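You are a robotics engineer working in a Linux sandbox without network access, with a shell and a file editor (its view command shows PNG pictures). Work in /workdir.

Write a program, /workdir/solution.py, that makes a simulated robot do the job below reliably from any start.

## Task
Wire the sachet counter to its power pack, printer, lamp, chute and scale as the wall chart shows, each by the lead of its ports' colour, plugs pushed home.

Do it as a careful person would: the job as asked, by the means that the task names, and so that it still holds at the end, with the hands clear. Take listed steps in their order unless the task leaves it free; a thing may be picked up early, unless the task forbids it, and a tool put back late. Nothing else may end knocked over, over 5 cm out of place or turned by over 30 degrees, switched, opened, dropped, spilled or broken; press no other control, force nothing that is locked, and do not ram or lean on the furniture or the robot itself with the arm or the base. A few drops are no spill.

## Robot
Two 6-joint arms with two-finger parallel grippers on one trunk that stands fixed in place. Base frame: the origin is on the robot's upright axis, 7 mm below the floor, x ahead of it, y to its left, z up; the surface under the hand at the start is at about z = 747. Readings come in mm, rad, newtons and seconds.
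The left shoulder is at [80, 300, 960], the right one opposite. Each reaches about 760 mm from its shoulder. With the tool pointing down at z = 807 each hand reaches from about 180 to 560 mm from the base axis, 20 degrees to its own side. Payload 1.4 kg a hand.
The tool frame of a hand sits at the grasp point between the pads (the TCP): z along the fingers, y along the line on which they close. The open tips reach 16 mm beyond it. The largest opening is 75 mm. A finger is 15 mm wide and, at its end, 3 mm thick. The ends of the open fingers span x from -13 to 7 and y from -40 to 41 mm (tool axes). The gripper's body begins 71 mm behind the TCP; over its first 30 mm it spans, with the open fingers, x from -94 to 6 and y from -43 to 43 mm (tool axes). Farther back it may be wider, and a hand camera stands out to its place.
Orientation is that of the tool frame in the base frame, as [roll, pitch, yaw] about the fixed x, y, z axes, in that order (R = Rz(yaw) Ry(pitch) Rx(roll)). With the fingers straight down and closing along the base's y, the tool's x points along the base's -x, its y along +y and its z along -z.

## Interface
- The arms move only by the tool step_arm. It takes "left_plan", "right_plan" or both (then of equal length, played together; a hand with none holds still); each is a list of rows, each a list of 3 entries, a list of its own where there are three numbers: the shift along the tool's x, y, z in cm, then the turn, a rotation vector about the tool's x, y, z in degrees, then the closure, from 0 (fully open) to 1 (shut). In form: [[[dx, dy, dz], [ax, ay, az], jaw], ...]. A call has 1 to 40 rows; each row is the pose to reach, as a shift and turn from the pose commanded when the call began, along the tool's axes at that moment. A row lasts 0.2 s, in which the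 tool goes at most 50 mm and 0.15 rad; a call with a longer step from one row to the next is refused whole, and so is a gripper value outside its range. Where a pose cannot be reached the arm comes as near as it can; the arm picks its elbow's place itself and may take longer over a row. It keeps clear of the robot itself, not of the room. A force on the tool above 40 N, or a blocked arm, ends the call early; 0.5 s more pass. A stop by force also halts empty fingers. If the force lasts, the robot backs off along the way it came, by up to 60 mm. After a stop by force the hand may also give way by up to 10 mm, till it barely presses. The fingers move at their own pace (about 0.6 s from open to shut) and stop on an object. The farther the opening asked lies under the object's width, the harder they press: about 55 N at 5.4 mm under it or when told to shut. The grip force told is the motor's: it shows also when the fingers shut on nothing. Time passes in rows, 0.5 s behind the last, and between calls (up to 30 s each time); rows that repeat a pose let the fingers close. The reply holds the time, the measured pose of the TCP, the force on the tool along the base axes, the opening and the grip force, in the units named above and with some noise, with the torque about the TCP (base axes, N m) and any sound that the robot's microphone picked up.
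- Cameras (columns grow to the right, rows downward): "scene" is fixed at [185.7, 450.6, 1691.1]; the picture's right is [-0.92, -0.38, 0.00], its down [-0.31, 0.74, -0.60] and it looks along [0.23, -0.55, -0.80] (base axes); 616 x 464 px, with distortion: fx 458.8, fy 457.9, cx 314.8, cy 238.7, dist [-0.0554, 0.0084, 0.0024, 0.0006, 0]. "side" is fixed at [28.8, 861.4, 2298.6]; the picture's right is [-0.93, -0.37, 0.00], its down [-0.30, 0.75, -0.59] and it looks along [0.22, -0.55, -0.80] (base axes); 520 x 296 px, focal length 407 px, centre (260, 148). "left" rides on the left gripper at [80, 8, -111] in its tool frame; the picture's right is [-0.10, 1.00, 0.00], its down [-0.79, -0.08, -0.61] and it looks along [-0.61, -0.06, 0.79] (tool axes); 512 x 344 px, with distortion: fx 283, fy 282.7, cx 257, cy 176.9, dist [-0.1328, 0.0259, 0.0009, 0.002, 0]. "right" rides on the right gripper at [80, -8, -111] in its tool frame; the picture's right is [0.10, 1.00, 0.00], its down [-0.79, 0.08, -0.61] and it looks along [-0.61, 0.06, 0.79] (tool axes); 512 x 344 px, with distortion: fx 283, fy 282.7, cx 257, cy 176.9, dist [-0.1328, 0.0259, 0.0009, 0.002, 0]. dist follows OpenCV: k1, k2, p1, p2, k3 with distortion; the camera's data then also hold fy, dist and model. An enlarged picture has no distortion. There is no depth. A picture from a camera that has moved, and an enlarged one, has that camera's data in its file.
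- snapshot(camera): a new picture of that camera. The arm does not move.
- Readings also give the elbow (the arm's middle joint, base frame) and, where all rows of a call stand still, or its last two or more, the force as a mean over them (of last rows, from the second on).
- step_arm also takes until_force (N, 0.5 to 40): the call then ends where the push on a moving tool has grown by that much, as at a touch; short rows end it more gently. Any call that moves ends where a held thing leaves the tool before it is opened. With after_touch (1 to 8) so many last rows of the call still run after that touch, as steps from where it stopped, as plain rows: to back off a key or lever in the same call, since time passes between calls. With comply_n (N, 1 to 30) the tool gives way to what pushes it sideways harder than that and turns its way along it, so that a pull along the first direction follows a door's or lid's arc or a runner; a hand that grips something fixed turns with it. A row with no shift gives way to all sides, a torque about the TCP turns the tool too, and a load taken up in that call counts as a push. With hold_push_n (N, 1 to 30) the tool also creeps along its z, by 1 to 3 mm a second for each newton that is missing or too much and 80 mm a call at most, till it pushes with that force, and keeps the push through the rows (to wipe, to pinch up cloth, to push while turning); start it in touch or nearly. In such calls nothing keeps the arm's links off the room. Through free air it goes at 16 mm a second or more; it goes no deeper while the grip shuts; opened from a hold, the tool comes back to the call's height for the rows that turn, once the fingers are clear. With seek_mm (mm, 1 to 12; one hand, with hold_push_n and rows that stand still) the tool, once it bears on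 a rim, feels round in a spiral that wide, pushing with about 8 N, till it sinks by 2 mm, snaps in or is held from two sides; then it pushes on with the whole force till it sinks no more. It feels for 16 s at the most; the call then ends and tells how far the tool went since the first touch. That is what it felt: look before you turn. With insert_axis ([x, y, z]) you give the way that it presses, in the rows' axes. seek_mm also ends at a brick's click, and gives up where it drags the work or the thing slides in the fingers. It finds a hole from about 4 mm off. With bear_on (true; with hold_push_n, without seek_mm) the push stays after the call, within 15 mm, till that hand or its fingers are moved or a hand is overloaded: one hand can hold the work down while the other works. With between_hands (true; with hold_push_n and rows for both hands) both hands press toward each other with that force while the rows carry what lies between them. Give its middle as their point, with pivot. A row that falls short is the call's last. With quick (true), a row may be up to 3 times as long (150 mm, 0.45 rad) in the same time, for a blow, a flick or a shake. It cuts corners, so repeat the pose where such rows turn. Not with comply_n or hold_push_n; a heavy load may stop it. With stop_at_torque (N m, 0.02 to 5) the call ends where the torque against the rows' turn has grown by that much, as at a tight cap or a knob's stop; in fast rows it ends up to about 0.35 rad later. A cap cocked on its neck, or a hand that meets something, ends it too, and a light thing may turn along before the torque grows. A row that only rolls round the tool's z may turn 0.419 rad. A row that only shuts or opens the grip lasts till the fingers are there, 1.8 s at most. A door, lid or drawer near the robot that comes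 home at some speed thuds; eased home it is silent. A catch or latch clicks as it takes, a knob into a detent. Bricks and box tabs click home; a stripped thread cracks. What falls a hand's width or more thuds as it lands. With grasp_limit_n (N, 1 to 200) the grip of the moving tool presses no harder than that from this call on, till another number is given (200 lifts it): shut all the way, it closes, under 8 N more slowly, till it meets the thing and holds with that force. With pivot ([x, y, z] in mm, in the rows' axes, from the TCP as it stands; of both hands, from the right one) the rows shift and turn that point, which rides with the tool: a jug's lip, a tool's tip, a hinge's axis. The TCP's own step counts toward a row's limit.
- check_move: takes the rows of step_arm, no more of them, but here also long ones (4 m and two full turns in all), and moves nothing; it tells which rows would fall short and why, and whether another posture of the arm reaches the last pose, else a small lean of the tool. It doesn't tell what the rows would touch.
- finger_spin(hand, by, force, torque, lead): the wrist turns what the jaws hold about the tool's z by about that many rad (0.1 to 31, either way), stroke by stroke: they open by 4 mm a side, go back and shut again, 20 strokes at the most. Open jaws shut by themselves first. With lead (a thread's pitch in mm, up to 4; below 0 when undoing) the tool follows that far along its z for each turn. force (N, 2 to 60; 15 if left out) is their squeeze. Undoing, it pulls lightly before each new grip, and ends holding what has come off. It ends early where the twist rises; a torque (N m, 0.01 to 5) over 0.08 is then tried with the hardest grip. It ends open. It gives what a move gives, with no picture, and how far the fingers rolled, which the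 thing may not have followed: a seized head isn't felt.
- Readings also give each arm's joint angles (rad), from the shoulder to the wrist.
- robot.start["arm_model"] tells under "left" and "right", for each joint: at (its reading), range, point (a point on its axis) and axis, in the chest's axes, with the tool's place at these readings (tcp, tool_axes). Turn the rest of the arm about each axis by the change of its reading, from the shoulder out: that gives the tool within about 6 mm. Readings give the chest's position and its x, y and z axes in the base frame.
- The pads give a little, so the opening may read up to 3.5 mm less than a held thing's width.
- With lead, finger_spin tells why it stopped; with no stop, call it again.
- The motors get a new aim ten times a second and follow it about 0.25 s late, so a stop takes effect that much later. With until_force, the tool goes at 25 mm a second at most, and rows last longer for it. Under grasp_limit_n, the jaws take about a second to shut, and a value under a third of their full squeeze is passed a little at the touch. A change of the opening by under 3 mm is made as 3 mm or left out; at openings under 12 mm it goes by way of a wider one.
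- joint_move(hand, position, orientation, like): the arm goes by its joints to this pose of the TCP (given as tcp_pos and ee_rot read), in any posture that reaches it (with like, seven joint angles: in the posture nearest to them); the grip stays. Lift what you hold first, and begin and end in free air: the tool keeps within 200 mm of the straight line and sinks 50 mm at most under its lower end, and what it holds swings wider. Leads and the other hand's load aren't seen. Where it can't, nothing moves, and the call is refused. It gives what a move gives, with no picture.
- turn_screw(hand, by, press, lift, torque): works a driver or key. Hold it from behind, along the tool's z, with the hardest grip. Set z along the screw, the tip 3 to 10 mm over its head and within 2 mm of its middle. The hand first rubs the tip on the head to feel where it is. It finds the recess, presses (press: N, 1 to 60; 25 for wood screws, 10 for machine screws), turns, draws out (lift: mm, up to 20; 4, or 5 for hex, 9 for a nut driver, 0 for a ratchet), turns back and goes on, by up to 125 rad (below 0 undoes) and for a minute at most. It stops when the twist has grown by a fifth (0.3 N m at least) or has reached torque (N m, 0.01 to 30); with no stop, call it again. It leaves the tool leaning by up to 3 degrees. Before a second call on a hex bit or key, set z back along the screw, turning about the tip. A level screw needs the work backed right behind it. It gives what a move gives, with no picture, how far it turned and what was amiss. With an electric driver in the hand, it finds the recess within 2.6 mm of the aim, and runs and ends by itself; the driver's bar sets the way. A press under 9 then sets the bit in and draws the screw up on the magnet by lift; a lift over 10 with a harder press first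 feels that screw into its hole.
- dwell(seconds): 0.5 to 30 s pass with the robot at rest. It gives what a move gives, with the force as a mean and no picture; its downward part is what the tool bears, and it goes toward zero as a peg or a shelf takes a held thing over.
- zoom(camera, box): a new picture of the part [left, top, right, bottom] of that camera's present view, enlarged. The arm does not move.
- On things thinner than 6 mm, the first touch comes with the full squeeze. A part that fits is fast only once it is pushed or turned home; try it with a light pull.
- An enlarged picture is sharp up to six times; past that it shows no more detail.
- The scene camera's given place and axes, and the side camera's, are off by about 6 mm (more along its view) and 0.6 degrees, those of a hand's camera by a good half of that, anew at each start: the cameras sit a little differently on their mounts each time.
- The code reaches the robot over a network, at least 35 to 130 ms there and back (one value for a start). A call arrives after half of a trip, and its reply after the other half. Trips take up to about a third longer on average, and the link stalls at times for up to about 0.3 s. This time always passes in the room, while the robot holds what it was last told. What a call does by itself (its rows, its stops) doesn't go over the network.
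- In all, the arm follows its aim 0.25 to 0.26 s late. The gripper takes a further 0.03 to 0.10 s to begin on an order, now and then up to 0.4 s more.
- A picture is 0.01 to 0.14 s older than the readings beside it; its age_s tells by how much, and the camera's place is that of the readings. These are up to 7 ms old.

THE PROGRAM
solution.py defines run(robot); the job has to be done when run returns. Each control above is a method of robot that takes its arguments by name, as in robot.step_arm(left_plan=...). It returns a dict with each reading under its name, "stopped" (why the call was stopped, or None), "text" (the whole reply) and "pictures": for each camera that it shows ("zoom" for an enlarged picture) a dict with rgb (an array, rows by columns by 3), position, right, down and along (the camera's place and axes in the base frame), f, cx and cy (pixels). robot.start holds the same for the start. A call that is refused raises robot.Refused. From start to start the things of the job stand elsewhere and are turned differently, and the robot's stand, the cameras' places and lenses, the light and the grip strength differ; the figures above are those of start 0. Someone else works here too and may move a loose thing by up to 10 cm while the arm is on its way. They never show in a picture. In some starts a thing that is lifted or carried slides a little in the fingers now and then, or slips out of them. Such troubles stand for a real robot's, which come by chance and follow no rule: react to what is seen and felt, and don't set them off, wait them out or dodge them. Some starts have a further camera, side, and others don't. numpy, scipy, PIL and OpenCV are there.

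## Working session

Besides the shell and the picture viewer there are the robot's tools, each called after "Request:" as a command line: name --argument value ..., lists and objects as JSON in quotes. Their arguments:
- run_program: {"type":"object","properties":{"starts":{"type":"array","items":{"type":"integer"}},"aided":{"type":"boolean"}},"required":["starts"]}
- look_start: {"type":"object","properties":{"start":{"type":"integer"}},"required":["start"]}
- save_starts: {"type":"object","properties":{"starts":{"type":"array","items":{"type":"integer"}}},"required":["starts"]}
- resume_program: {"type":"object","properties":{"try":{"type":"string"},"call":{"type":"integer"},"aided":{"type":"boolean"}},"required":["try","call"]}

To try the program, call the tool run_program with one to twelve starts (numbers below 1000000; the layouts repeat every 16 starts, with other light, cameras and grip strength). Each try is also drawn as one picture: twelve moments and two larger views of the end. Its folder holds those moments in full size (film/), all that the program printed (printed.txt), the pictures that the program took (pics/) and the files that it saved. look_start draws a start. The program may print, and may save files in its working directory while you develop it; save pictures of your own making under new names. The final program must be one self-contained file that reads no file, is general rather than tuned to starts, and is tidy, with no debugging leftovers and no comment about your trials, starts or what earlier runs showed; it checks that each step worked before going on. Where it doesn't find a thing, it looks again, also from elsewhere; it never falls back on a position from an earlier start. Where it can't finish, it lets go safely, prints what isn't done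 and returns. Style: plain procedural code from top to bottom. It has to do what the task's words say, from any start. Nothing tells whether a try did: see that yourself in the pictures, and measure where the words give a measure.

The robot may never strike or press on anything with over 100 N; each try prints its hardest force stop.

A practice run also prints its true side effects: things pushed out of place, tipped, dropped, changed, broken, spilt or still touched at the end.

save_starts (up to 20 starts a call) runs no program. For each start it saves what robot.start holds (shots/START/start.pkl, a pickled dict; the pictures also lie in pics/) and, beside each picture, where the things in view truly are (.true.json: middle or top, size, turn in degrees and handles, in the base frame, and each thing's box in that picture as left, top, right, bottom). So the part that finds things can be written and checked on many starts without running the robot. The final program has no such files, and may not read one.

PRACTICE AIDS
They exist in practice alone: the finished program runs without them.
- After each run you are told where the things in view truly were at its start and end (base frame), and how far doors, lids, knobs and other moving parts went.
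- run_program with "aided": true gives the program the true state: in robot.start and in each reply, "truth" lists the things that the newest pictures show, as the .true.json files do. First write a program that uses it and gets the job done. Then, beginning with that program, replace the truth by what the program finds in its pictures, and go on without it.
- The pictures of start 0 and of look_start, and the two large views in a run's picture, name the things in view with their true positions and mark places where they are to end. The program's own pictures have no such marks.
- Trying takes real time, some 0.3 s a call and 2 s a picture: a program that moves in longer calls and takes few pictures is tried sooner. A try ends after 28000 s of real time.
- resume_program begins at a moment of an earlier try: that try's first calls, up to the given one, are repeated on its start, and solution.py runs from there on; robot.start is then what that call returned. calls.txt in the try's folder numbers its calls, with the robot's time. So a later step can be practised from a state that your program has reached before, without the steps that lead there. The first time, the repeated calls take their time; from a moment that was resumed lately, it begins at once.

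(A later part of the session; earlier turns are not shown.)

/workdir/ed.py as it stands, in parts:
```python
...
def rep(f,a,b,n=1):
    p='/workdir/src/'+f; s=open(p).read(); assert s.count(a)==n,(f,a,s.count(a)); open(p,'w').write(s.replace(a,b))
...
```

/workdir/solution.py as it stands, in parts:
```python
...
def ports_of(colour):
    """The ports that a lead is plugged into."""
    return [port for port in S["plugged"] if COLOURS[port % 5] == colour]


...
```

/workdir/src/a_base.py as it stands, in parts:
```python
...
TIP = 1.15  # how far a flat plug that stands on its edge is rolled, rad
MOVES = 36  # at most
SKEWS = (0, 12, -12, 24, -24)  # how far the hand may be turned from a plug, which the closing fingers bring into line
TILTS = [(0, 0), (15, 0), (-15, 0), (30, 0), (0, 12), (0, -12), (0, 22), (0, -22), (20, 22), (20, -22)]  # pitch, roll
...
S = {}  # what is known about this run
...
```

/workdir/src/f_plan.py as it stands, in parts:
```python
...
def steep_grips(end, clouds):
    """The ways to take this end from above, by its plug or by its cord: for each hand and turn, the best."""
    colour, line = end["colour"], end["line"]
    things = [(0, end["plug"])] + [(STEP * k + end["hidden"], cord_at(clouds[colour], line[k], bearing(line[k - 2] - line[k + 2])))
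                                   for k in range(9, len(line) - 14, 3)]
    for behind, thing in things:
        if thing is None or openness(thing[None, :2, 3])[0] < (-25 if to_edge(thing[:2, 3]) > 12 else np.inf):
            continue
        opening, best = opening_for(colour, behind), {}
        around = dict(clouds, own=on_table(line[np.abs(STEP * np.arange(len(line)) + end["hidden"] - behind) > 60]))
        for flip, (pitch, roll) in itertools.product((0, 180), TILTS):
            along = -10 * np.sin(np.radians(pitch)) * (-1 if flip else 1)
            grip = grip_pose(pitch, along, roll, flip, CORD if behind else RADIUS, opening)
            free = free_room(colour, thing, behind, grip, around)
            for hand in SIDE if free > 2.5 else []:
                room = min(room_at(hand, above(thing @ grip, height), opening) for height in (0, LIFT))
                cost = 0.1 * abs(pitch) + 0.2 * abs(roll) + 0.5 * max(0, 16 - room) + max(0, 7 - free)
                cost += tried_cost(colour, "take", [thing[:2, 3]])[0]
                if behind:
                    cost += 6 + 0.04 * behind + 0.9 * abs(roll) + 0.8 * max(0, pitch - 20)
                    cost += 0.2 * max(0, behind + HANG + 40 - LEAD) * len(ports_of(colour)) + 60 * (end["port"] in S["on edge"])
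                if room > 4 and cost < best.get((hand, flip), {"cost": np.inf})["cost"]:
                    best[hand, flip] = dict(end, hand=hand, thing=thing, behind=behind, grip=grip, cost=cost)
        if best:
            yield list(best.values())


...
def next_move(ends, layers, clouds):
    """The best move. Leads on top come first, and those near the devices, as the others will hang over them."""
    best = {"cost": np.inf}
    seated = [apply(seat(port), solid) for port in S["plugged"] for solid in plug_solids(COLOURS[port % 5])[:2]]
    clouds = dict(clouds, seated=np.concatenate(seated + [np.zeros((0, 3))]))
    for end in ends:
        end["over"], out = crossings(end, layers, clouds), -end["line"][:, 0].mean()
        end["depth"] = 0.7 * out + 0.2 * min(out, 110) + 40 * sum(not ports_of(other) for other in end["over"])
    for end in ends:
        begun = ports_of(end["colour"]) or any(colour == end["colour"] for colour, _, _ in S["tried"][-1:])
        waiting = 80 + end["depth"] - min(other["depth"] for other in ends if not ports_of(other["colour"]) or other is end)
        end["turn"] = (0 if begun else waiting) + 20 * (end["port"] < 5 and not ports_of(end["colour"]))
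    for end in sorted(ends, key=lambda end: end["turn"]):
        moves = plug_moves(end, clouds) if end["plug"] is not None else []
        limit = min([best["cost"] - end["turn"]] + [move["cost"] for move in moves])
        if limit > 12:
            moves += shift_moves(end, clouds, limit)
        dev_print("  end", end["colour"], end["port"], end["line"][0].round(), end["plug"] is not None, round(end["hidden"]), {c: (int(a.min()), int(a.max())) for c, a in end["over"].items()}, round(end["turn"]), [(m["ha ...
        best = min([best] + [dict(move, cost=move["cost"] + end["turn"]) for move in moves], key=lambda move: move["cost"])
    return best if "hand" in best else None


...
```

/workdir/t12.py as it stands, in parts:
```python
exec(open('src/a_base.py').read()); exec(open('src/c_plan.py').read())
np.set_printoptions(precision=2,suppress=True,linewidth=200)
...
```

```bash
cd /workdir && cat src/d_see.py src/dev.py; cat lint.py
```

```text
# ---------------------------------------------------------------- finding the plugs

def lying(x, y, heading, radius=RADIUS):
    """The pose of a plug, or of a piece of cord, that lies on the table."""
    return pose(turn("z", np.radians(heading)), [x, y, TABLE + radius])


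def heading_of(plug):
    return bearing(plug[:2, 0])


def seat(port):
    """The pose of a plug that is home in this port."""
    return pose(np.eye(3), port_place(port) - [BODY, 0, 0])


def cord_start(port):
    """Where the cord leaves a plug that is home in this port."""
    return port_place(port) - [2 * BODY + BOOT, 0, 0]


def ring(x, half_y, half_z, radius):
    angles = np.radians(np.arange(5, 360, 10))
    c, s = np.cos(angles), np.sin(angles)
    return np.c_[0 * c + x, (half_y - radius) * np.sign(c) + radius * c, (half_z - radius) * np.sign(s) + radius * s]


def plug_solids(colour):
    """The body, the boot and the pin of a plug, each as its rear ring followed by its front ring."""
    half, (thin, thick) = WIDTH[colour] / 2, BOOT_RADII
    section = (half, RADIUS, RADIUS if half == RADIUS else CORNER)
    return [np.r_[ring(-BODY, *section), ring(BODY, *section)],
            np.r_[ring(-BODY - BOOT, thin, thin, thin), ring(-BODY, thick, thick, thick)],
            np.r_[ring(BODY, *PIN_SECTION[colour]), ring(BODY + PIN[colour] - 1, *PIN_SECTION[colour])]]


def map_grid():
    x, y = np.meshgrid(np.arange(MAP_CORNER[0], -3), np.arange(MAP_CORNER[1], -MAP_CORNER[1]))
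    return np.dstack([x, y, 0 * x + TABLE + 5])


def to_edge(points):
    """How far points lie inside the table's slanting front edge."""
    return S["edge"][2] - np.asarray(points)[..., :2] @ S["edge"][:2]


def top_view(view, grid):
    """A view as seen from above: its log ratio to the bare table nearby, what is seen and what is bare."""
    pixels, eye = project(view, view["camera"], grid), view["camera"][:3, 3]
    share = (eye[2] + S["cal"][3] - TRUNK_MIDDLE - TRUNK_HALF) / (eye[2] - grid[0, 0, 2])
    past_trunk = apply(bench_in_base(S["cal"]), eye + max(share, 0.0) * (grid - eye))[..., 0] > TRUNK_FRONT + 5
    seen = (sample(view["free"], pixels) > 0.99) & past_trunk & (to_edge(grid) > 6)
    if seen.sum() < 2000:
        raise Trouble("the %s camera does not see the table" % view["hand"])
    shade = np.log(sample(cv2.GaussianBlur(view["image"], (0, 0), 0.7), pixels) + 4)
    shade = (shade - np.median(shade[seen], axis=0)) * seen[..., None]
    grey = shade.mean(2)
    level = cv2.medianBlur(np.uint8(np.clip(128 + 100 * grey, 0, 255)), 61) / 100 - 1.28
    bare = np.uint8(seen & (np.ptp(cv2.blur(shade, (3, 3)), axis=2) < 0.1) & (np.abs(grey - level) < 0.1) & (level > -0.7))
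    bare = cv2.morphologyEx(cv2.medianBlur(bare, 3), cv2.MORPH_OPEN, disc(4))
    weight = np.float32(bare * (np.abs(grey - level) < 0.06))
    ground = cv2.GaussianBlur(shade * weight[..., None], (0, 0), 14) / (cv2.GaussianBlur(weight, (0, 0), 14) + 1e-4)[..., None]
    return shade, ground, seen, bare


def find_edge(views):
    """Fits a line to where the bare table ends at the front left."""
    grid = map_grid()
    _, _, seen, bare = (np.sum(part, axis=0) for part in zip(*[top_view(view, grid) for view in views]))
    left, lines = (grid[..., 1] > 2 * PORT_PITCH) & (seen > 0), []
    for angle in np.radians(np.arange(0, 60, 0.5)):
        normal = np.array([-np.cos(angle), np.sin(angle)])
        votes = np.bincount(np.int32(grid[left][:, :2] @ normal), bare[left] / seen[left] - 0.5)
        step = np.correlate(np.pad(votes, 25), np.repeat([1, -1], 25))
        lines.append((step.max(), *normal, np.argmax(step)))
    S["edge"] = np.array(max(lines)[1:])
    dev_print("edge", max(lines))  # DEV


def raised(points, eye, colour):
    """Moves points of the top view up their lines of sight, to where a plugged cord hangs."""
    ports = [port_place(port)[:2] for port in ports_of(colour)]
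    true = points
    for _ in range(3 * bool(ports)):
        out = np.clip((cdist(true[:, :2], ports).min(1) - 2 * BODY - BOOT) / HANG, 0, 1)
        true = points + (eye - points) * (-points[:, 2] * (1 - out) ** 3 * (1 + 3 * out) / (eye[2] - points[:, 2]))[:, None]
    return true


def solid_parts(mask, sure):
    """The patches of a mask that hold enough sure points."""
    labels = cv2.connectedComponents(np.uint8(mask))[1]
    return mask & (np.bincount(labels.ravel(), sure.ravel())[labels] > 30)


def map_sheet(view, grid):
    """How much each point of a top view looks like each lead, where the leads are, and how well it is seen."""
    shade, ground, seen, _ = top_view(view, grid)
    seated = [apply(seat(port), solid) for port in S["plugged"] for solid in plug_solids(COLOURS[port % 5])[:2]]
    weights = (grid[..., 0] > WEIGHTS[0]) & (grid[..., 1] > port_place(5)[1] + WEIGHTS[1])
    loose = seen & ~weights & (sample(cover(view, view["camera"], seated, 3), project(view, view["camera"], grid)) == 0)
    grey = shade.mean(2)
    dark = cv2.morphologyEx(np.where(seen, grey, -3), cv2.MORPH_CLOSE, disc(14)) - grey
    ridge, light = (grey - cv2.morphologyEx(np.where(seen, grey, 3), cv2.MORPH_OPEN, disc(size)) for size in (4, 16))
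    r, g, b = rgb = np.moveaxis(shade - ground, -1, 0)
    layers = {"black": np.minimum(-rgb.max(0), dark + 0.1), "white": np.minimum(rgb.min(0), light) + np.minimum(0.6 * ridge, 0.09),
              "yellow": np.minimum(r, g) - b, "red": r - np.maximum(g, b), "blue": b - (r + 2 * g) / 3}
    layers = {colour: np.float32(layer / CONTRAST[colour] * loose) for colour, layer in layers.items()}
    masks = {colour: (layer > np.maximum(0.4, 0.5 * cv2.dilate(layer, disc(3)))) & (grid[..., 0] < -9) for colour, layer in layers.items()}
    masks["black"] &= layers["black"] > 0.7
    masks["white"] &= (ridge > 0.08) | (layers["white"] > 0.75)
    masks = {colour: solid_parts(mask, layers[colour] > (1.0 if colour == "black" else 0.45)) for colour, mask in masks.items()}
    inner = np.minimum(cv2.distanceTransform(np.uint8(seen), cv2.DIST_L2, 3), 30)
    return layers, masks, inner / np.linalg.norm(grid - view["camera"][:3, 3], axis=2) ** 2


def make_map(views):
    """For each colour, how much each square mm of the table looks like that lead, and the lead's points."""
    grid, layers, clouds = map_grid(), {}, {}
    sheets, masks, worths = zip(*[map_sheet(view, grid) for view in views])
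    best = np.max(worths, axis=0)
    for colour in COLOURS:
        layers[colour] = np.max([sheet[colour] * (worth == best) for sheet, worth in zip(sheets, worths)], axis=0)
        points = np.concatenate([raised(grid[mask[colour] & (worth > 0.8 * best)], view["camera"][:3, 3], colour)
                                 for view, mask, worth in zip(views, masks, worths)])
        clouds[colour] = np.unique(np.round(points / 2) * 2, axis=0)
    return layers, clouds


def trace(cloud, start, end=None):
    """The middle line of a lead in steps of STEP mm, from start to end, or as far as it is seen."""
    points = np.r_[[start], np.unique(cloud[:, :2], axis=0), [start if end is None else end]]
    spans = cdist(points, points)
    cost, before = dijkstra(np.where(spans < 200, 0.1 + spans + spans ** 2 / 3, 0), indices=0, return_predecessors=True)
    before, followed = np.maximum(before, 0), np.zeros(len(points))
    for point in np.argsort(cost):
        span = spans[point, before[point]]
        followed[point] = followed[before[point]] + min(span, 10 - span)
    chain = [np.argmax(followed) if end is None else len(points) - 1]
    while chain[0]:
        chain.insert(0, before[chain[0]])
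    near = np.exp(-(spans[chain] / 6) ** 2)
    line = near @ points / near.sum(1, keepdims=True)
    run = np.r_[0, np.cumsum(np.linalg.norm(np.diff(line, axis=0), axis=1))]
    return np.array([np.interp(np.arange(0, run[-1] + 1, STEP), run, part) for part in line.T]).T


def cord_at(cloud, place, heading):
    """The pose of the piece of cord nearest to place that points about along heading, or None."""
    for reach in (12, 12, 12):
        points = cloud[np.linalg.norm(cloud[:, :2] - place, axis=1) < reach, :2]
        if len(points) < 8:
            return None
        place = points.mean(0)
    spreads, axes = np.linalg.eigh(np.cov(points.T))
    if spreads[0] > 2.6 ** 2 or spreads[1] < 5.5 ** 2:
        return None
    return lying(*place, heading + wrap(2 * (bearing(axes[:, 1]) - heading)) / 2, CORD)


def plug_pattern(colour, heading):
    """Weights that add up to 1 over a plug with its cord and bare table around it. A pin may pass for white."""
    x, y = np.meshgrid(np.arange(-40, 41), np.arange(-40, 41))
    along, across, _ = np.moveaxis(np.dstack([x, y, 0 * x]) @ turn("z", np.radians(heading)), -1, 0)
    distance = box_distance(along, across, BODY, WIDTH[colour] / 2, 1)
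    clear = (np.abs(along) > BODY + (11 if colour == "white" else 4)) & (np.abs(along) < BODY + 24)
    body = np.clip(-distance - 0.5, 0, 1)
    around = np.clip(3 - np.abs(distance - 4), 0, 1) * ((along > -BODY) | (np.abs(across) > 6))
    cord = np.clip(2.5 - np.abs(across), 0, 1) * clear * (along < 0)
    ahead = (np.abs(across) < 9) * clear * (along > 0)
    return np.float32(0.8 * body / body.sum() + 0.2 * cord / cord.sum() - 0.6 * around / around.sum() - 0.7 * ahead / ahead.sum())


def find_plugs(layers, clouds, colour):
    """The plugs of this colour on the map, the clearest first."""
    layer = np.pad(layers[colour], 52)
    bulk, found = cv2.blur(layer, (11, 11)), []
    patterns = [plug_pattern(colour, heading) for heading in range(0, 360, 5)]
    for _ in range(10):
        row, column = np.unravel_index(np.argmax(bulk), bulk.shape)
        if bulk[row, column] < 0.5:
            break
        part = layer[row - 50:row + 51, column - 50:column + 51] / bulk[row, column]
        part = np.clip(3 * part - (1.5 if colour == "black" else 1.0), 0, 1)
        scores = np.array([cv2.matchTemplate(part, pattern, cv2.TM_CCORR) for pattern in patterns])
        step, dy, dx = np.unravel_index(np.argmax(scores), scores.shape)
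        found.append((scores.max(), lying(*(np.array([column + dx, row + dy]) - 62 + MAP_CORNER), 5 * step)))
        cv2.circle(bulk, (int(column), int(row)), 14, 0, -1)
    plugs = []
    for score, plug in sorted(found, key=lambda entry: -entry[0]):
        if all(np.linalg.norm(plug[:2, 3] - other[:2, 3]) > 16 for other in plugs) and score > 0.5: dev_print("  plug", colour, plug[:2, 3], round(heading_of(plug)), score)  # DEV
        on_lead = np.sum(cdist(clouds[colour][:, :2], [plug[:2, 3]]) < 16) > 30
        if score > (0.71 if on_lead else 0.85) and all(np.linalg.norm(plug[:2, 3] - other[:2, 3]) > 26 for other in plugs):
            plugs.append(plug)
    return plugs


def plug_edges(colour, eye):
    """The edges of a plug that show from eye (in the plug's frame), as short pieces."""
    pieces = []
    for part, solid in enumerate(plug_solids(colour)):
        rear, front = np.split(solid, 2)
        facing = np.sum(np.cross(np.roll(rear, -1, 0) - rear, front - rear) * (eye - rear), axis=1) > 0
        lines = [np.stack([rear, np.roll(rear, -1, 0)], 1)[facing | (eye[0] < rear[0, 0])],
                 np.stack([front, np.roll(front, -1, 0)], 1)[facing | (eye[0] > front[0, 0])],
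                 np.stack([rear, front], 1)[facing != np.roll(facing, 1)]]
        for a, b in np.concatenate(lines):
            points = np.linspace(a, b, 2 + int(np.linalg.norm(b - a) / 1.5))
            pieces += [(part, *pair) for pair in zip(points, points[1:])]
    parts, starts, ends = map(np.array, zip(*pieces))
    rays = starts[:, None] + np.arange(1, 45)[:, None] * eye / np.linalg.norm(eye)
    inside = box_distance(rays[..., 1], rays[..., 2], WIDTH[colour] / 2, RADIUS, RADIUS) < 0
    shown = (parts == 0) | ~(inside & (np.abs(rays[..., 0]) < BODY)).any(1)
    return np.stack([starts, ends])[:, shown]


def edge_field(image):
    """The strength and the doubled direction of the edges in a picture, whatever their contrast."""
    dy, dx = np.gradient(cv2.GaussianBlur(np.log(image + 15), (0, 0), 1.6), axis=(0, 1))
    energy = (dx * dx + dy * dy).sum(2)
    scale = cv2.GaussianBlur(energy, (0, 0), 4) + 4 * np.median(energy) + 1e-5
    return np.dstack([(dx * dx - dy * dy).sum(2), 2 * (dx * dy).sum(2)]) / scale[..., None]


def fit_plug(view, colour, guess, spread):
    """Fits the plug's edges to a view, and tells how well they match.

    spread is how far off the guess may be: roll, pitch and yaw in degrees, then x, y and z,
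    all along the plug's own axes.
    """
    spread = np.r_[np.radians(spread[:3]), spread[3:]]
    field, random = edge_field(view["image"]), np.random.default_rng(0)
    trials, plug = 1.3 * random.normal(size=(3000, 6)), guess
    for blur in (0.9, 0.7, 0.5, 0.4, 0.3, 0.2, 0.2, 0.12, 0.12):
        turns = Rotation.from_rotvec(trials[:, :3] * spread[:3]).as_matrix()
        eye = apply(inv(plug), view["camera"][:3, 3])
        edges = plug_edges(colour, eye)[:, None] @ turns.transpose(0, 2, 1) + (trials[:, 3:] * spread[3:])[:, None]
        starts, ends = project(view, inv(guess) @ view["camera"], edges)
        sigma = blur * view["f"] / np.linalg.norm(eye)
        found = sample(cv2.GaussianBlur(field, (0, 0), sigma), (starts + ends) / 2) * np.hypot(1, sigma / 1.5)
        u, v = np.moveaxis(ends - starts, -1, 0)
        length = np.hypot(u, v) + 1e-6
        match = (((v * v - u * u) * found[..., 0] - 2 * u * v * found[..., 1]) / length).sum(1) / length.sum(1)
        order = np.argsort((trials ** 2).sum(1) / 2 - 30 * match)
        best = trials[order[:40]]
        plug = guess @ nudge(np.eye(4), best[0] * spread)
        trials = np.r_[best, np.repeat(best, 25, 0) + random.normal(size=(1000, 40)) @ (best - best.mean(0)) / 10]
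    dev_fit([view], colour, guess, plug, match[order[0]])  # DEV
    return plug, match[order[0]]


import pickle, time, os
np.set_printoptions(precision=2, suppress=True, linewidth=200, legacy="1.25")
DEV = {"n": 0, "log": None}
def dev_print(*a):
    if DEV["log"] is None: DEV["log"] = open("log.txt", "a")
    print("[%s|%d]" % (S["reply"].get("t"), DEV["n"]), *[round(float(x), 2) if isinstance(x, (float, np.floating)) else x for x in a], file=DEV["log"], flush=True)
def dev_state():
    return {k: v for k, v in S.items() if k not in ("robot", "lens", "map")}
def dev_reply(r):
    DEV["n"] += 1
    extra = [l for l in r["text"].split("\n") if not l.startswith(("left_", "right_", "t:", "chest", "left joints", "right joints", "stops so far", "hardest"))]
    if extra: dev_print("   >>", extra)
    with open("replies.pkl", "ab") as f: pickle.dump((DEV["n"], dict(S["aim"]), {k: v for k, v in r.items() if k not in ("pictures", "text")}), f)
def dev_picture(hand, picture):
    DEV["n"] += 1
    if not os.path.exists("lens.pkl"): pickle.dump(S["lens"], open("lens.pkl", "wb"))
    st = dev_state(); st["reply"] = {k: v for k, v in S["reply"].items() if k not in ("pictures", "text")}
    with open("shots.pkl", "ab") as f: pickle.dump((DEV["n"], hand, {k: v for k, v in picture.items() if k != "rgb"}, st), f)
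def dev_truth(colour, near=None):
    ts = [t for t in S["reply"].get("truth") or [] if t["name"] == colour + " plug"]
    out = []
    for t in ts:
        heading = t["yaw"] + 90 - np.degrees(S["cal"][0])
        p = apply(inv(bench_in_base(S["cal"])), t["centre"]) - (PIN[colour] - BOOT) / 2 * np.array([np.cos(np.radians(heading)), np.sin(np.radians(heading)), 0])
        out.append(np.r_[p, wrap(heading), t["tilt"]])
    if near is not None and out: return min(out, key=lambda o: np.linalg.norm(o[:2] - near[:2]))
    return out
def dev_save(name, rgb):
    os.makedirs("dbg", exist_ok=True)
    cv2.imwrite("dbg/%04d_%s.jpg" % (DEV["n"], name), np.clip(rgb, 0, 255).astype(np.uint8)[:, :, ::-1], [cv2.IMWRITE_JPEG_QUALITY, 92])
def dev_map_image(views, clouds, plugs=(), lines=(), marks=()):
    grid = map_grid(); a = np.zeros(grid.shape); best = np.zeros(grid.shape[:2])
    for view in views:
        shade, ground, seen, _ = top_view(view, grid)
        w = np.minimum(cv2.distanceTransform(np.uint8(seen), cv2.DIST_L2, 3), 30) / np.linalg.norm(grid - view["camera"][:3, 3], axis=2) ** 2
        a[w > best] = np.clip(120 * np.exp(shade - ground), 0, 255)[w > best]; best = np.maximum(best, w)
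    b = np.ascontiguousarray(np.full(a.shape, 110.0) * (best > 0)[..., None]); a = np.ascontiguousarray(a)
    px = lambda p: np.round(np.asarray(p)[..., :2] - MAP_CORNER).astype(np.int32)
    for c, rgb in zip(COLOURS, [(0, 0, 0), (255, 255, 255), (255, 220, 0), (255, 0, 0), (0, 60, 255)]):
        for p in px(clouds[c]): b[max(p[1] - 1, 0):p[1] + 1, max(p[0] - 1, 0):p[0] + 1] = rgb
    for line in lines: cv2.polylines(b, [px(line)], False, (0, 255, 255), 1)
    shape = [[-16, 11, 0], [16, 11, 0], [30, 0, 0], [16, -11, 0], [-16, -11, 0]]
    for p in plugs: cv2.polylines(a, [px(apply(p, shape))], True, (0, 255, 0), 1)
    for p in marks: cv2.polylines(a, [px(apply(p, 0.7 * np.array(shape)))], True, (255, 0, 255), 2)
    return [np.ascontiguousarray(i.transpose(1, 0, 2)[::-1, ::-1]).astype(np.uint8) for i in (a, b)]
def dev_resume(robot, folder, n):
    with open("/workdir/runs/%s/shots.pkl" % folder, "rb") as f:
        while True:
            k, hand, pic, st = pickle.load(f)
            if k > n: break
    assert k == n + 1
    S.clear(); S.update(st); S["robot"] = robot; S["reply"] = robot.start; DEV["n"] = n
    S["lens"] = pickle.load(open("/workdir/runs/%s/lens.pkl" % folder, "rb"))
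def dev_overlay(view, colour, plugs):
    im = view["image"]; im = np.clip(255 * (im / np.percentile(im, 99)) ** 0.7, 0, 255).astype(np.uint8).copy()
    for plug, rgb in zip(plugs, [(0, 255, 0), (255, 0, 255)]):
        for p in project(view, view["camera"], apply(plug, plug_edges(colour, apply(inv(plug), view["camera"][:3, 3])).mean(0))):
            cv2.circle(im, tuple(int(round(x * 16)) for x in p), 16, rgb, -1, cv2.LINE_AA, 4)
    return im[::-1, ::-1].copy()
def dev_fit(views, colour, guess, plug, match):
    dev_print("  fit", colour, gap(inv(guess) @ plug, np.eye(4)) * [57.3, 57.3, 57.3, 1, 1, 1], match)
    dev_save("fit", np.hstack([dev_overlay(v, colour, [plug]) for v in views]))
def dev_check(hand, path, text):
    DEV["n"] += 1
    if "fall short" in text or DEV["n"] < 14: dev_print("   check", text[:200], [int(clearance(hand, q, 17)) for q in path])
def dev_move(views, clouds, ends, move):
    marks = [] if move is None else [move["thing"]] + ([move["target"]] if move["target"] is not None else [])
    if move: dev_print("MOVE", move["hand"], move["colour"], move["port"], "behind", move["behind"], [np.r_[m[:2, 3], heading_of(m)].round() for m in marks], "grip", np.round(move["grip"][:3, 2], 1), round(move["cost"]), "s%d" % move["skew"] if move.get("skew") else "")
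    DEV["map"] = np.hstack(dev_map_image(views, clouds, [e["plug"] for e in ends if e["plug"] is not None], [e["line"] for e in ends], marks + ([lying(*move["landed"])] if move and move["behind"] else [])))
    dev_save("map", DEV["map"])

import builtins
def print(*a, **k):
    first = a[0] if a and isinstance(a[0], str) else ""
    if first == "Setback:": DEV["setbacks"] = DEV.get("setbacks", 0) + 1
    elif not first.startswith("Not done") and "plugs are home" not in first: builtins.print(*a, **k)
def dev_end(home):
    builtins.print("home", len(home), "plugged", len(S["plugged"]), "setbacks", DEV.get("setbacks", 0))
import ast,builtins,sys
src=open(sys.argv[1] if len(sys.argv)>1 else 'solution.py').read(); tree=ast.parse(src)
top=set(dir(builtins)); defs=set()
for n in tree.body:
    if isinstance(n,(ast.FunctionDef,ast.ClassDef)): defs.add(n.name)
    elif isinstance(n,(ast.Import,ast.ImportFrom)): defs|={(a.asname or a.name).split('.')[0] for a in n.names}
    else: defs|={x.id for x in ast.walk(n) if isinstance(x,ast.Name) and isinstance(x.ctx,ast.Store)}
used={x.id for x in ast.walk(tree) if isinstance(x,ast.Name) and isinstance(x.ctx,ast.Load)}
for n in tree.body:
    if isinstance(n,ast.FunctionDef):
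        loc={x.id for x in ast.walk(n) if isinstance(x,ast.Name) and isinstance(x.ctx,ast.Store)}|{x.arg for x in ast.walk(n) if isinstance(x,ast.arg)}|{x.name for x in ast.walk(n) if isinstance(x,(ast.FunctionDef,ast.ExceptHandler))}
        ld={x.id for x in ast.walk(n) if isinstance(x,ast.Name) and isinstance(x.ctx,ast.Load)}
        if ld-loc-defs-top: print('undefined in',n.name,ld-loc-defs-top)
        un={v for v in loc-ld-{n.name,None,'_'}}
        if un and not n.name.startswith('dev'): print('unused in',n.name,un)
print('unused',{d for d in defs-used if not d.startswith('dev')})
```

```bash
cd /workdir && cat ed.py && python3 - <<'E'
from ed import *
rep('a_base.py','MOVES = 36','MOVES = 60')
rep('f_plan.py','''        end["turn"] = (0 if begun else waiting) + 20 * (end["port"] < 5 and not ports_of(end["colour"]))
''','''        end["turn"] = (0 if begun else waiting) + 20 * (end["port"] < 5 and not ports_of(end["colour"]))
        end["turn"] += 20 * max(0, sum(colour == end["colour"] for colour, _, _ in S["tried"]) - 20)
''')
rep('f_plan.py','''        for flip, (pitch, roll) in itertools.product((0, 180), TILTS):
''','''        for flip, (pitch, roll) in itertools.product((0, 180), TILTS[:4] if end["port"] in S["on edge"] else TILTS):
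''')
E
cat src/[a-f]_*.py src/dev.py > solution.py; python3 lint.py; grep -n "MOVES =" solution.py
```

```text
import re
def rep(f,a,b,n=1):
    p='/workdir/src/'+f; s=open(p).read(); assert s.count(a)==n,(f,a,s.count(a)); open(p,'w').write(s.replace(a,b))
def fn(f,name,new):
    """replace a whole top-level function"""
    p='/workdir/src/'+f; s=open(p).read(); m=re.search(r'^def %s\(.*?(?=^(def |# ----|class )|\Z)'%name,s,re.S|re.M); assert m,name
    open(p,'w').write(s[:m.start()]+(new.strip('\n')+'\n\n\n' if new.strip() else '')+s[m.end():])
unused {'time'}
66:MOVES = 60  # at most
```

```bash
cd /workdir && rm -rf src_028 && cp -r src src_028 && df -h . | tail -1 && du -sh runs
```

```text
/dev/vda        252G  8.9G   73G  11% /
6.9G	runs
```

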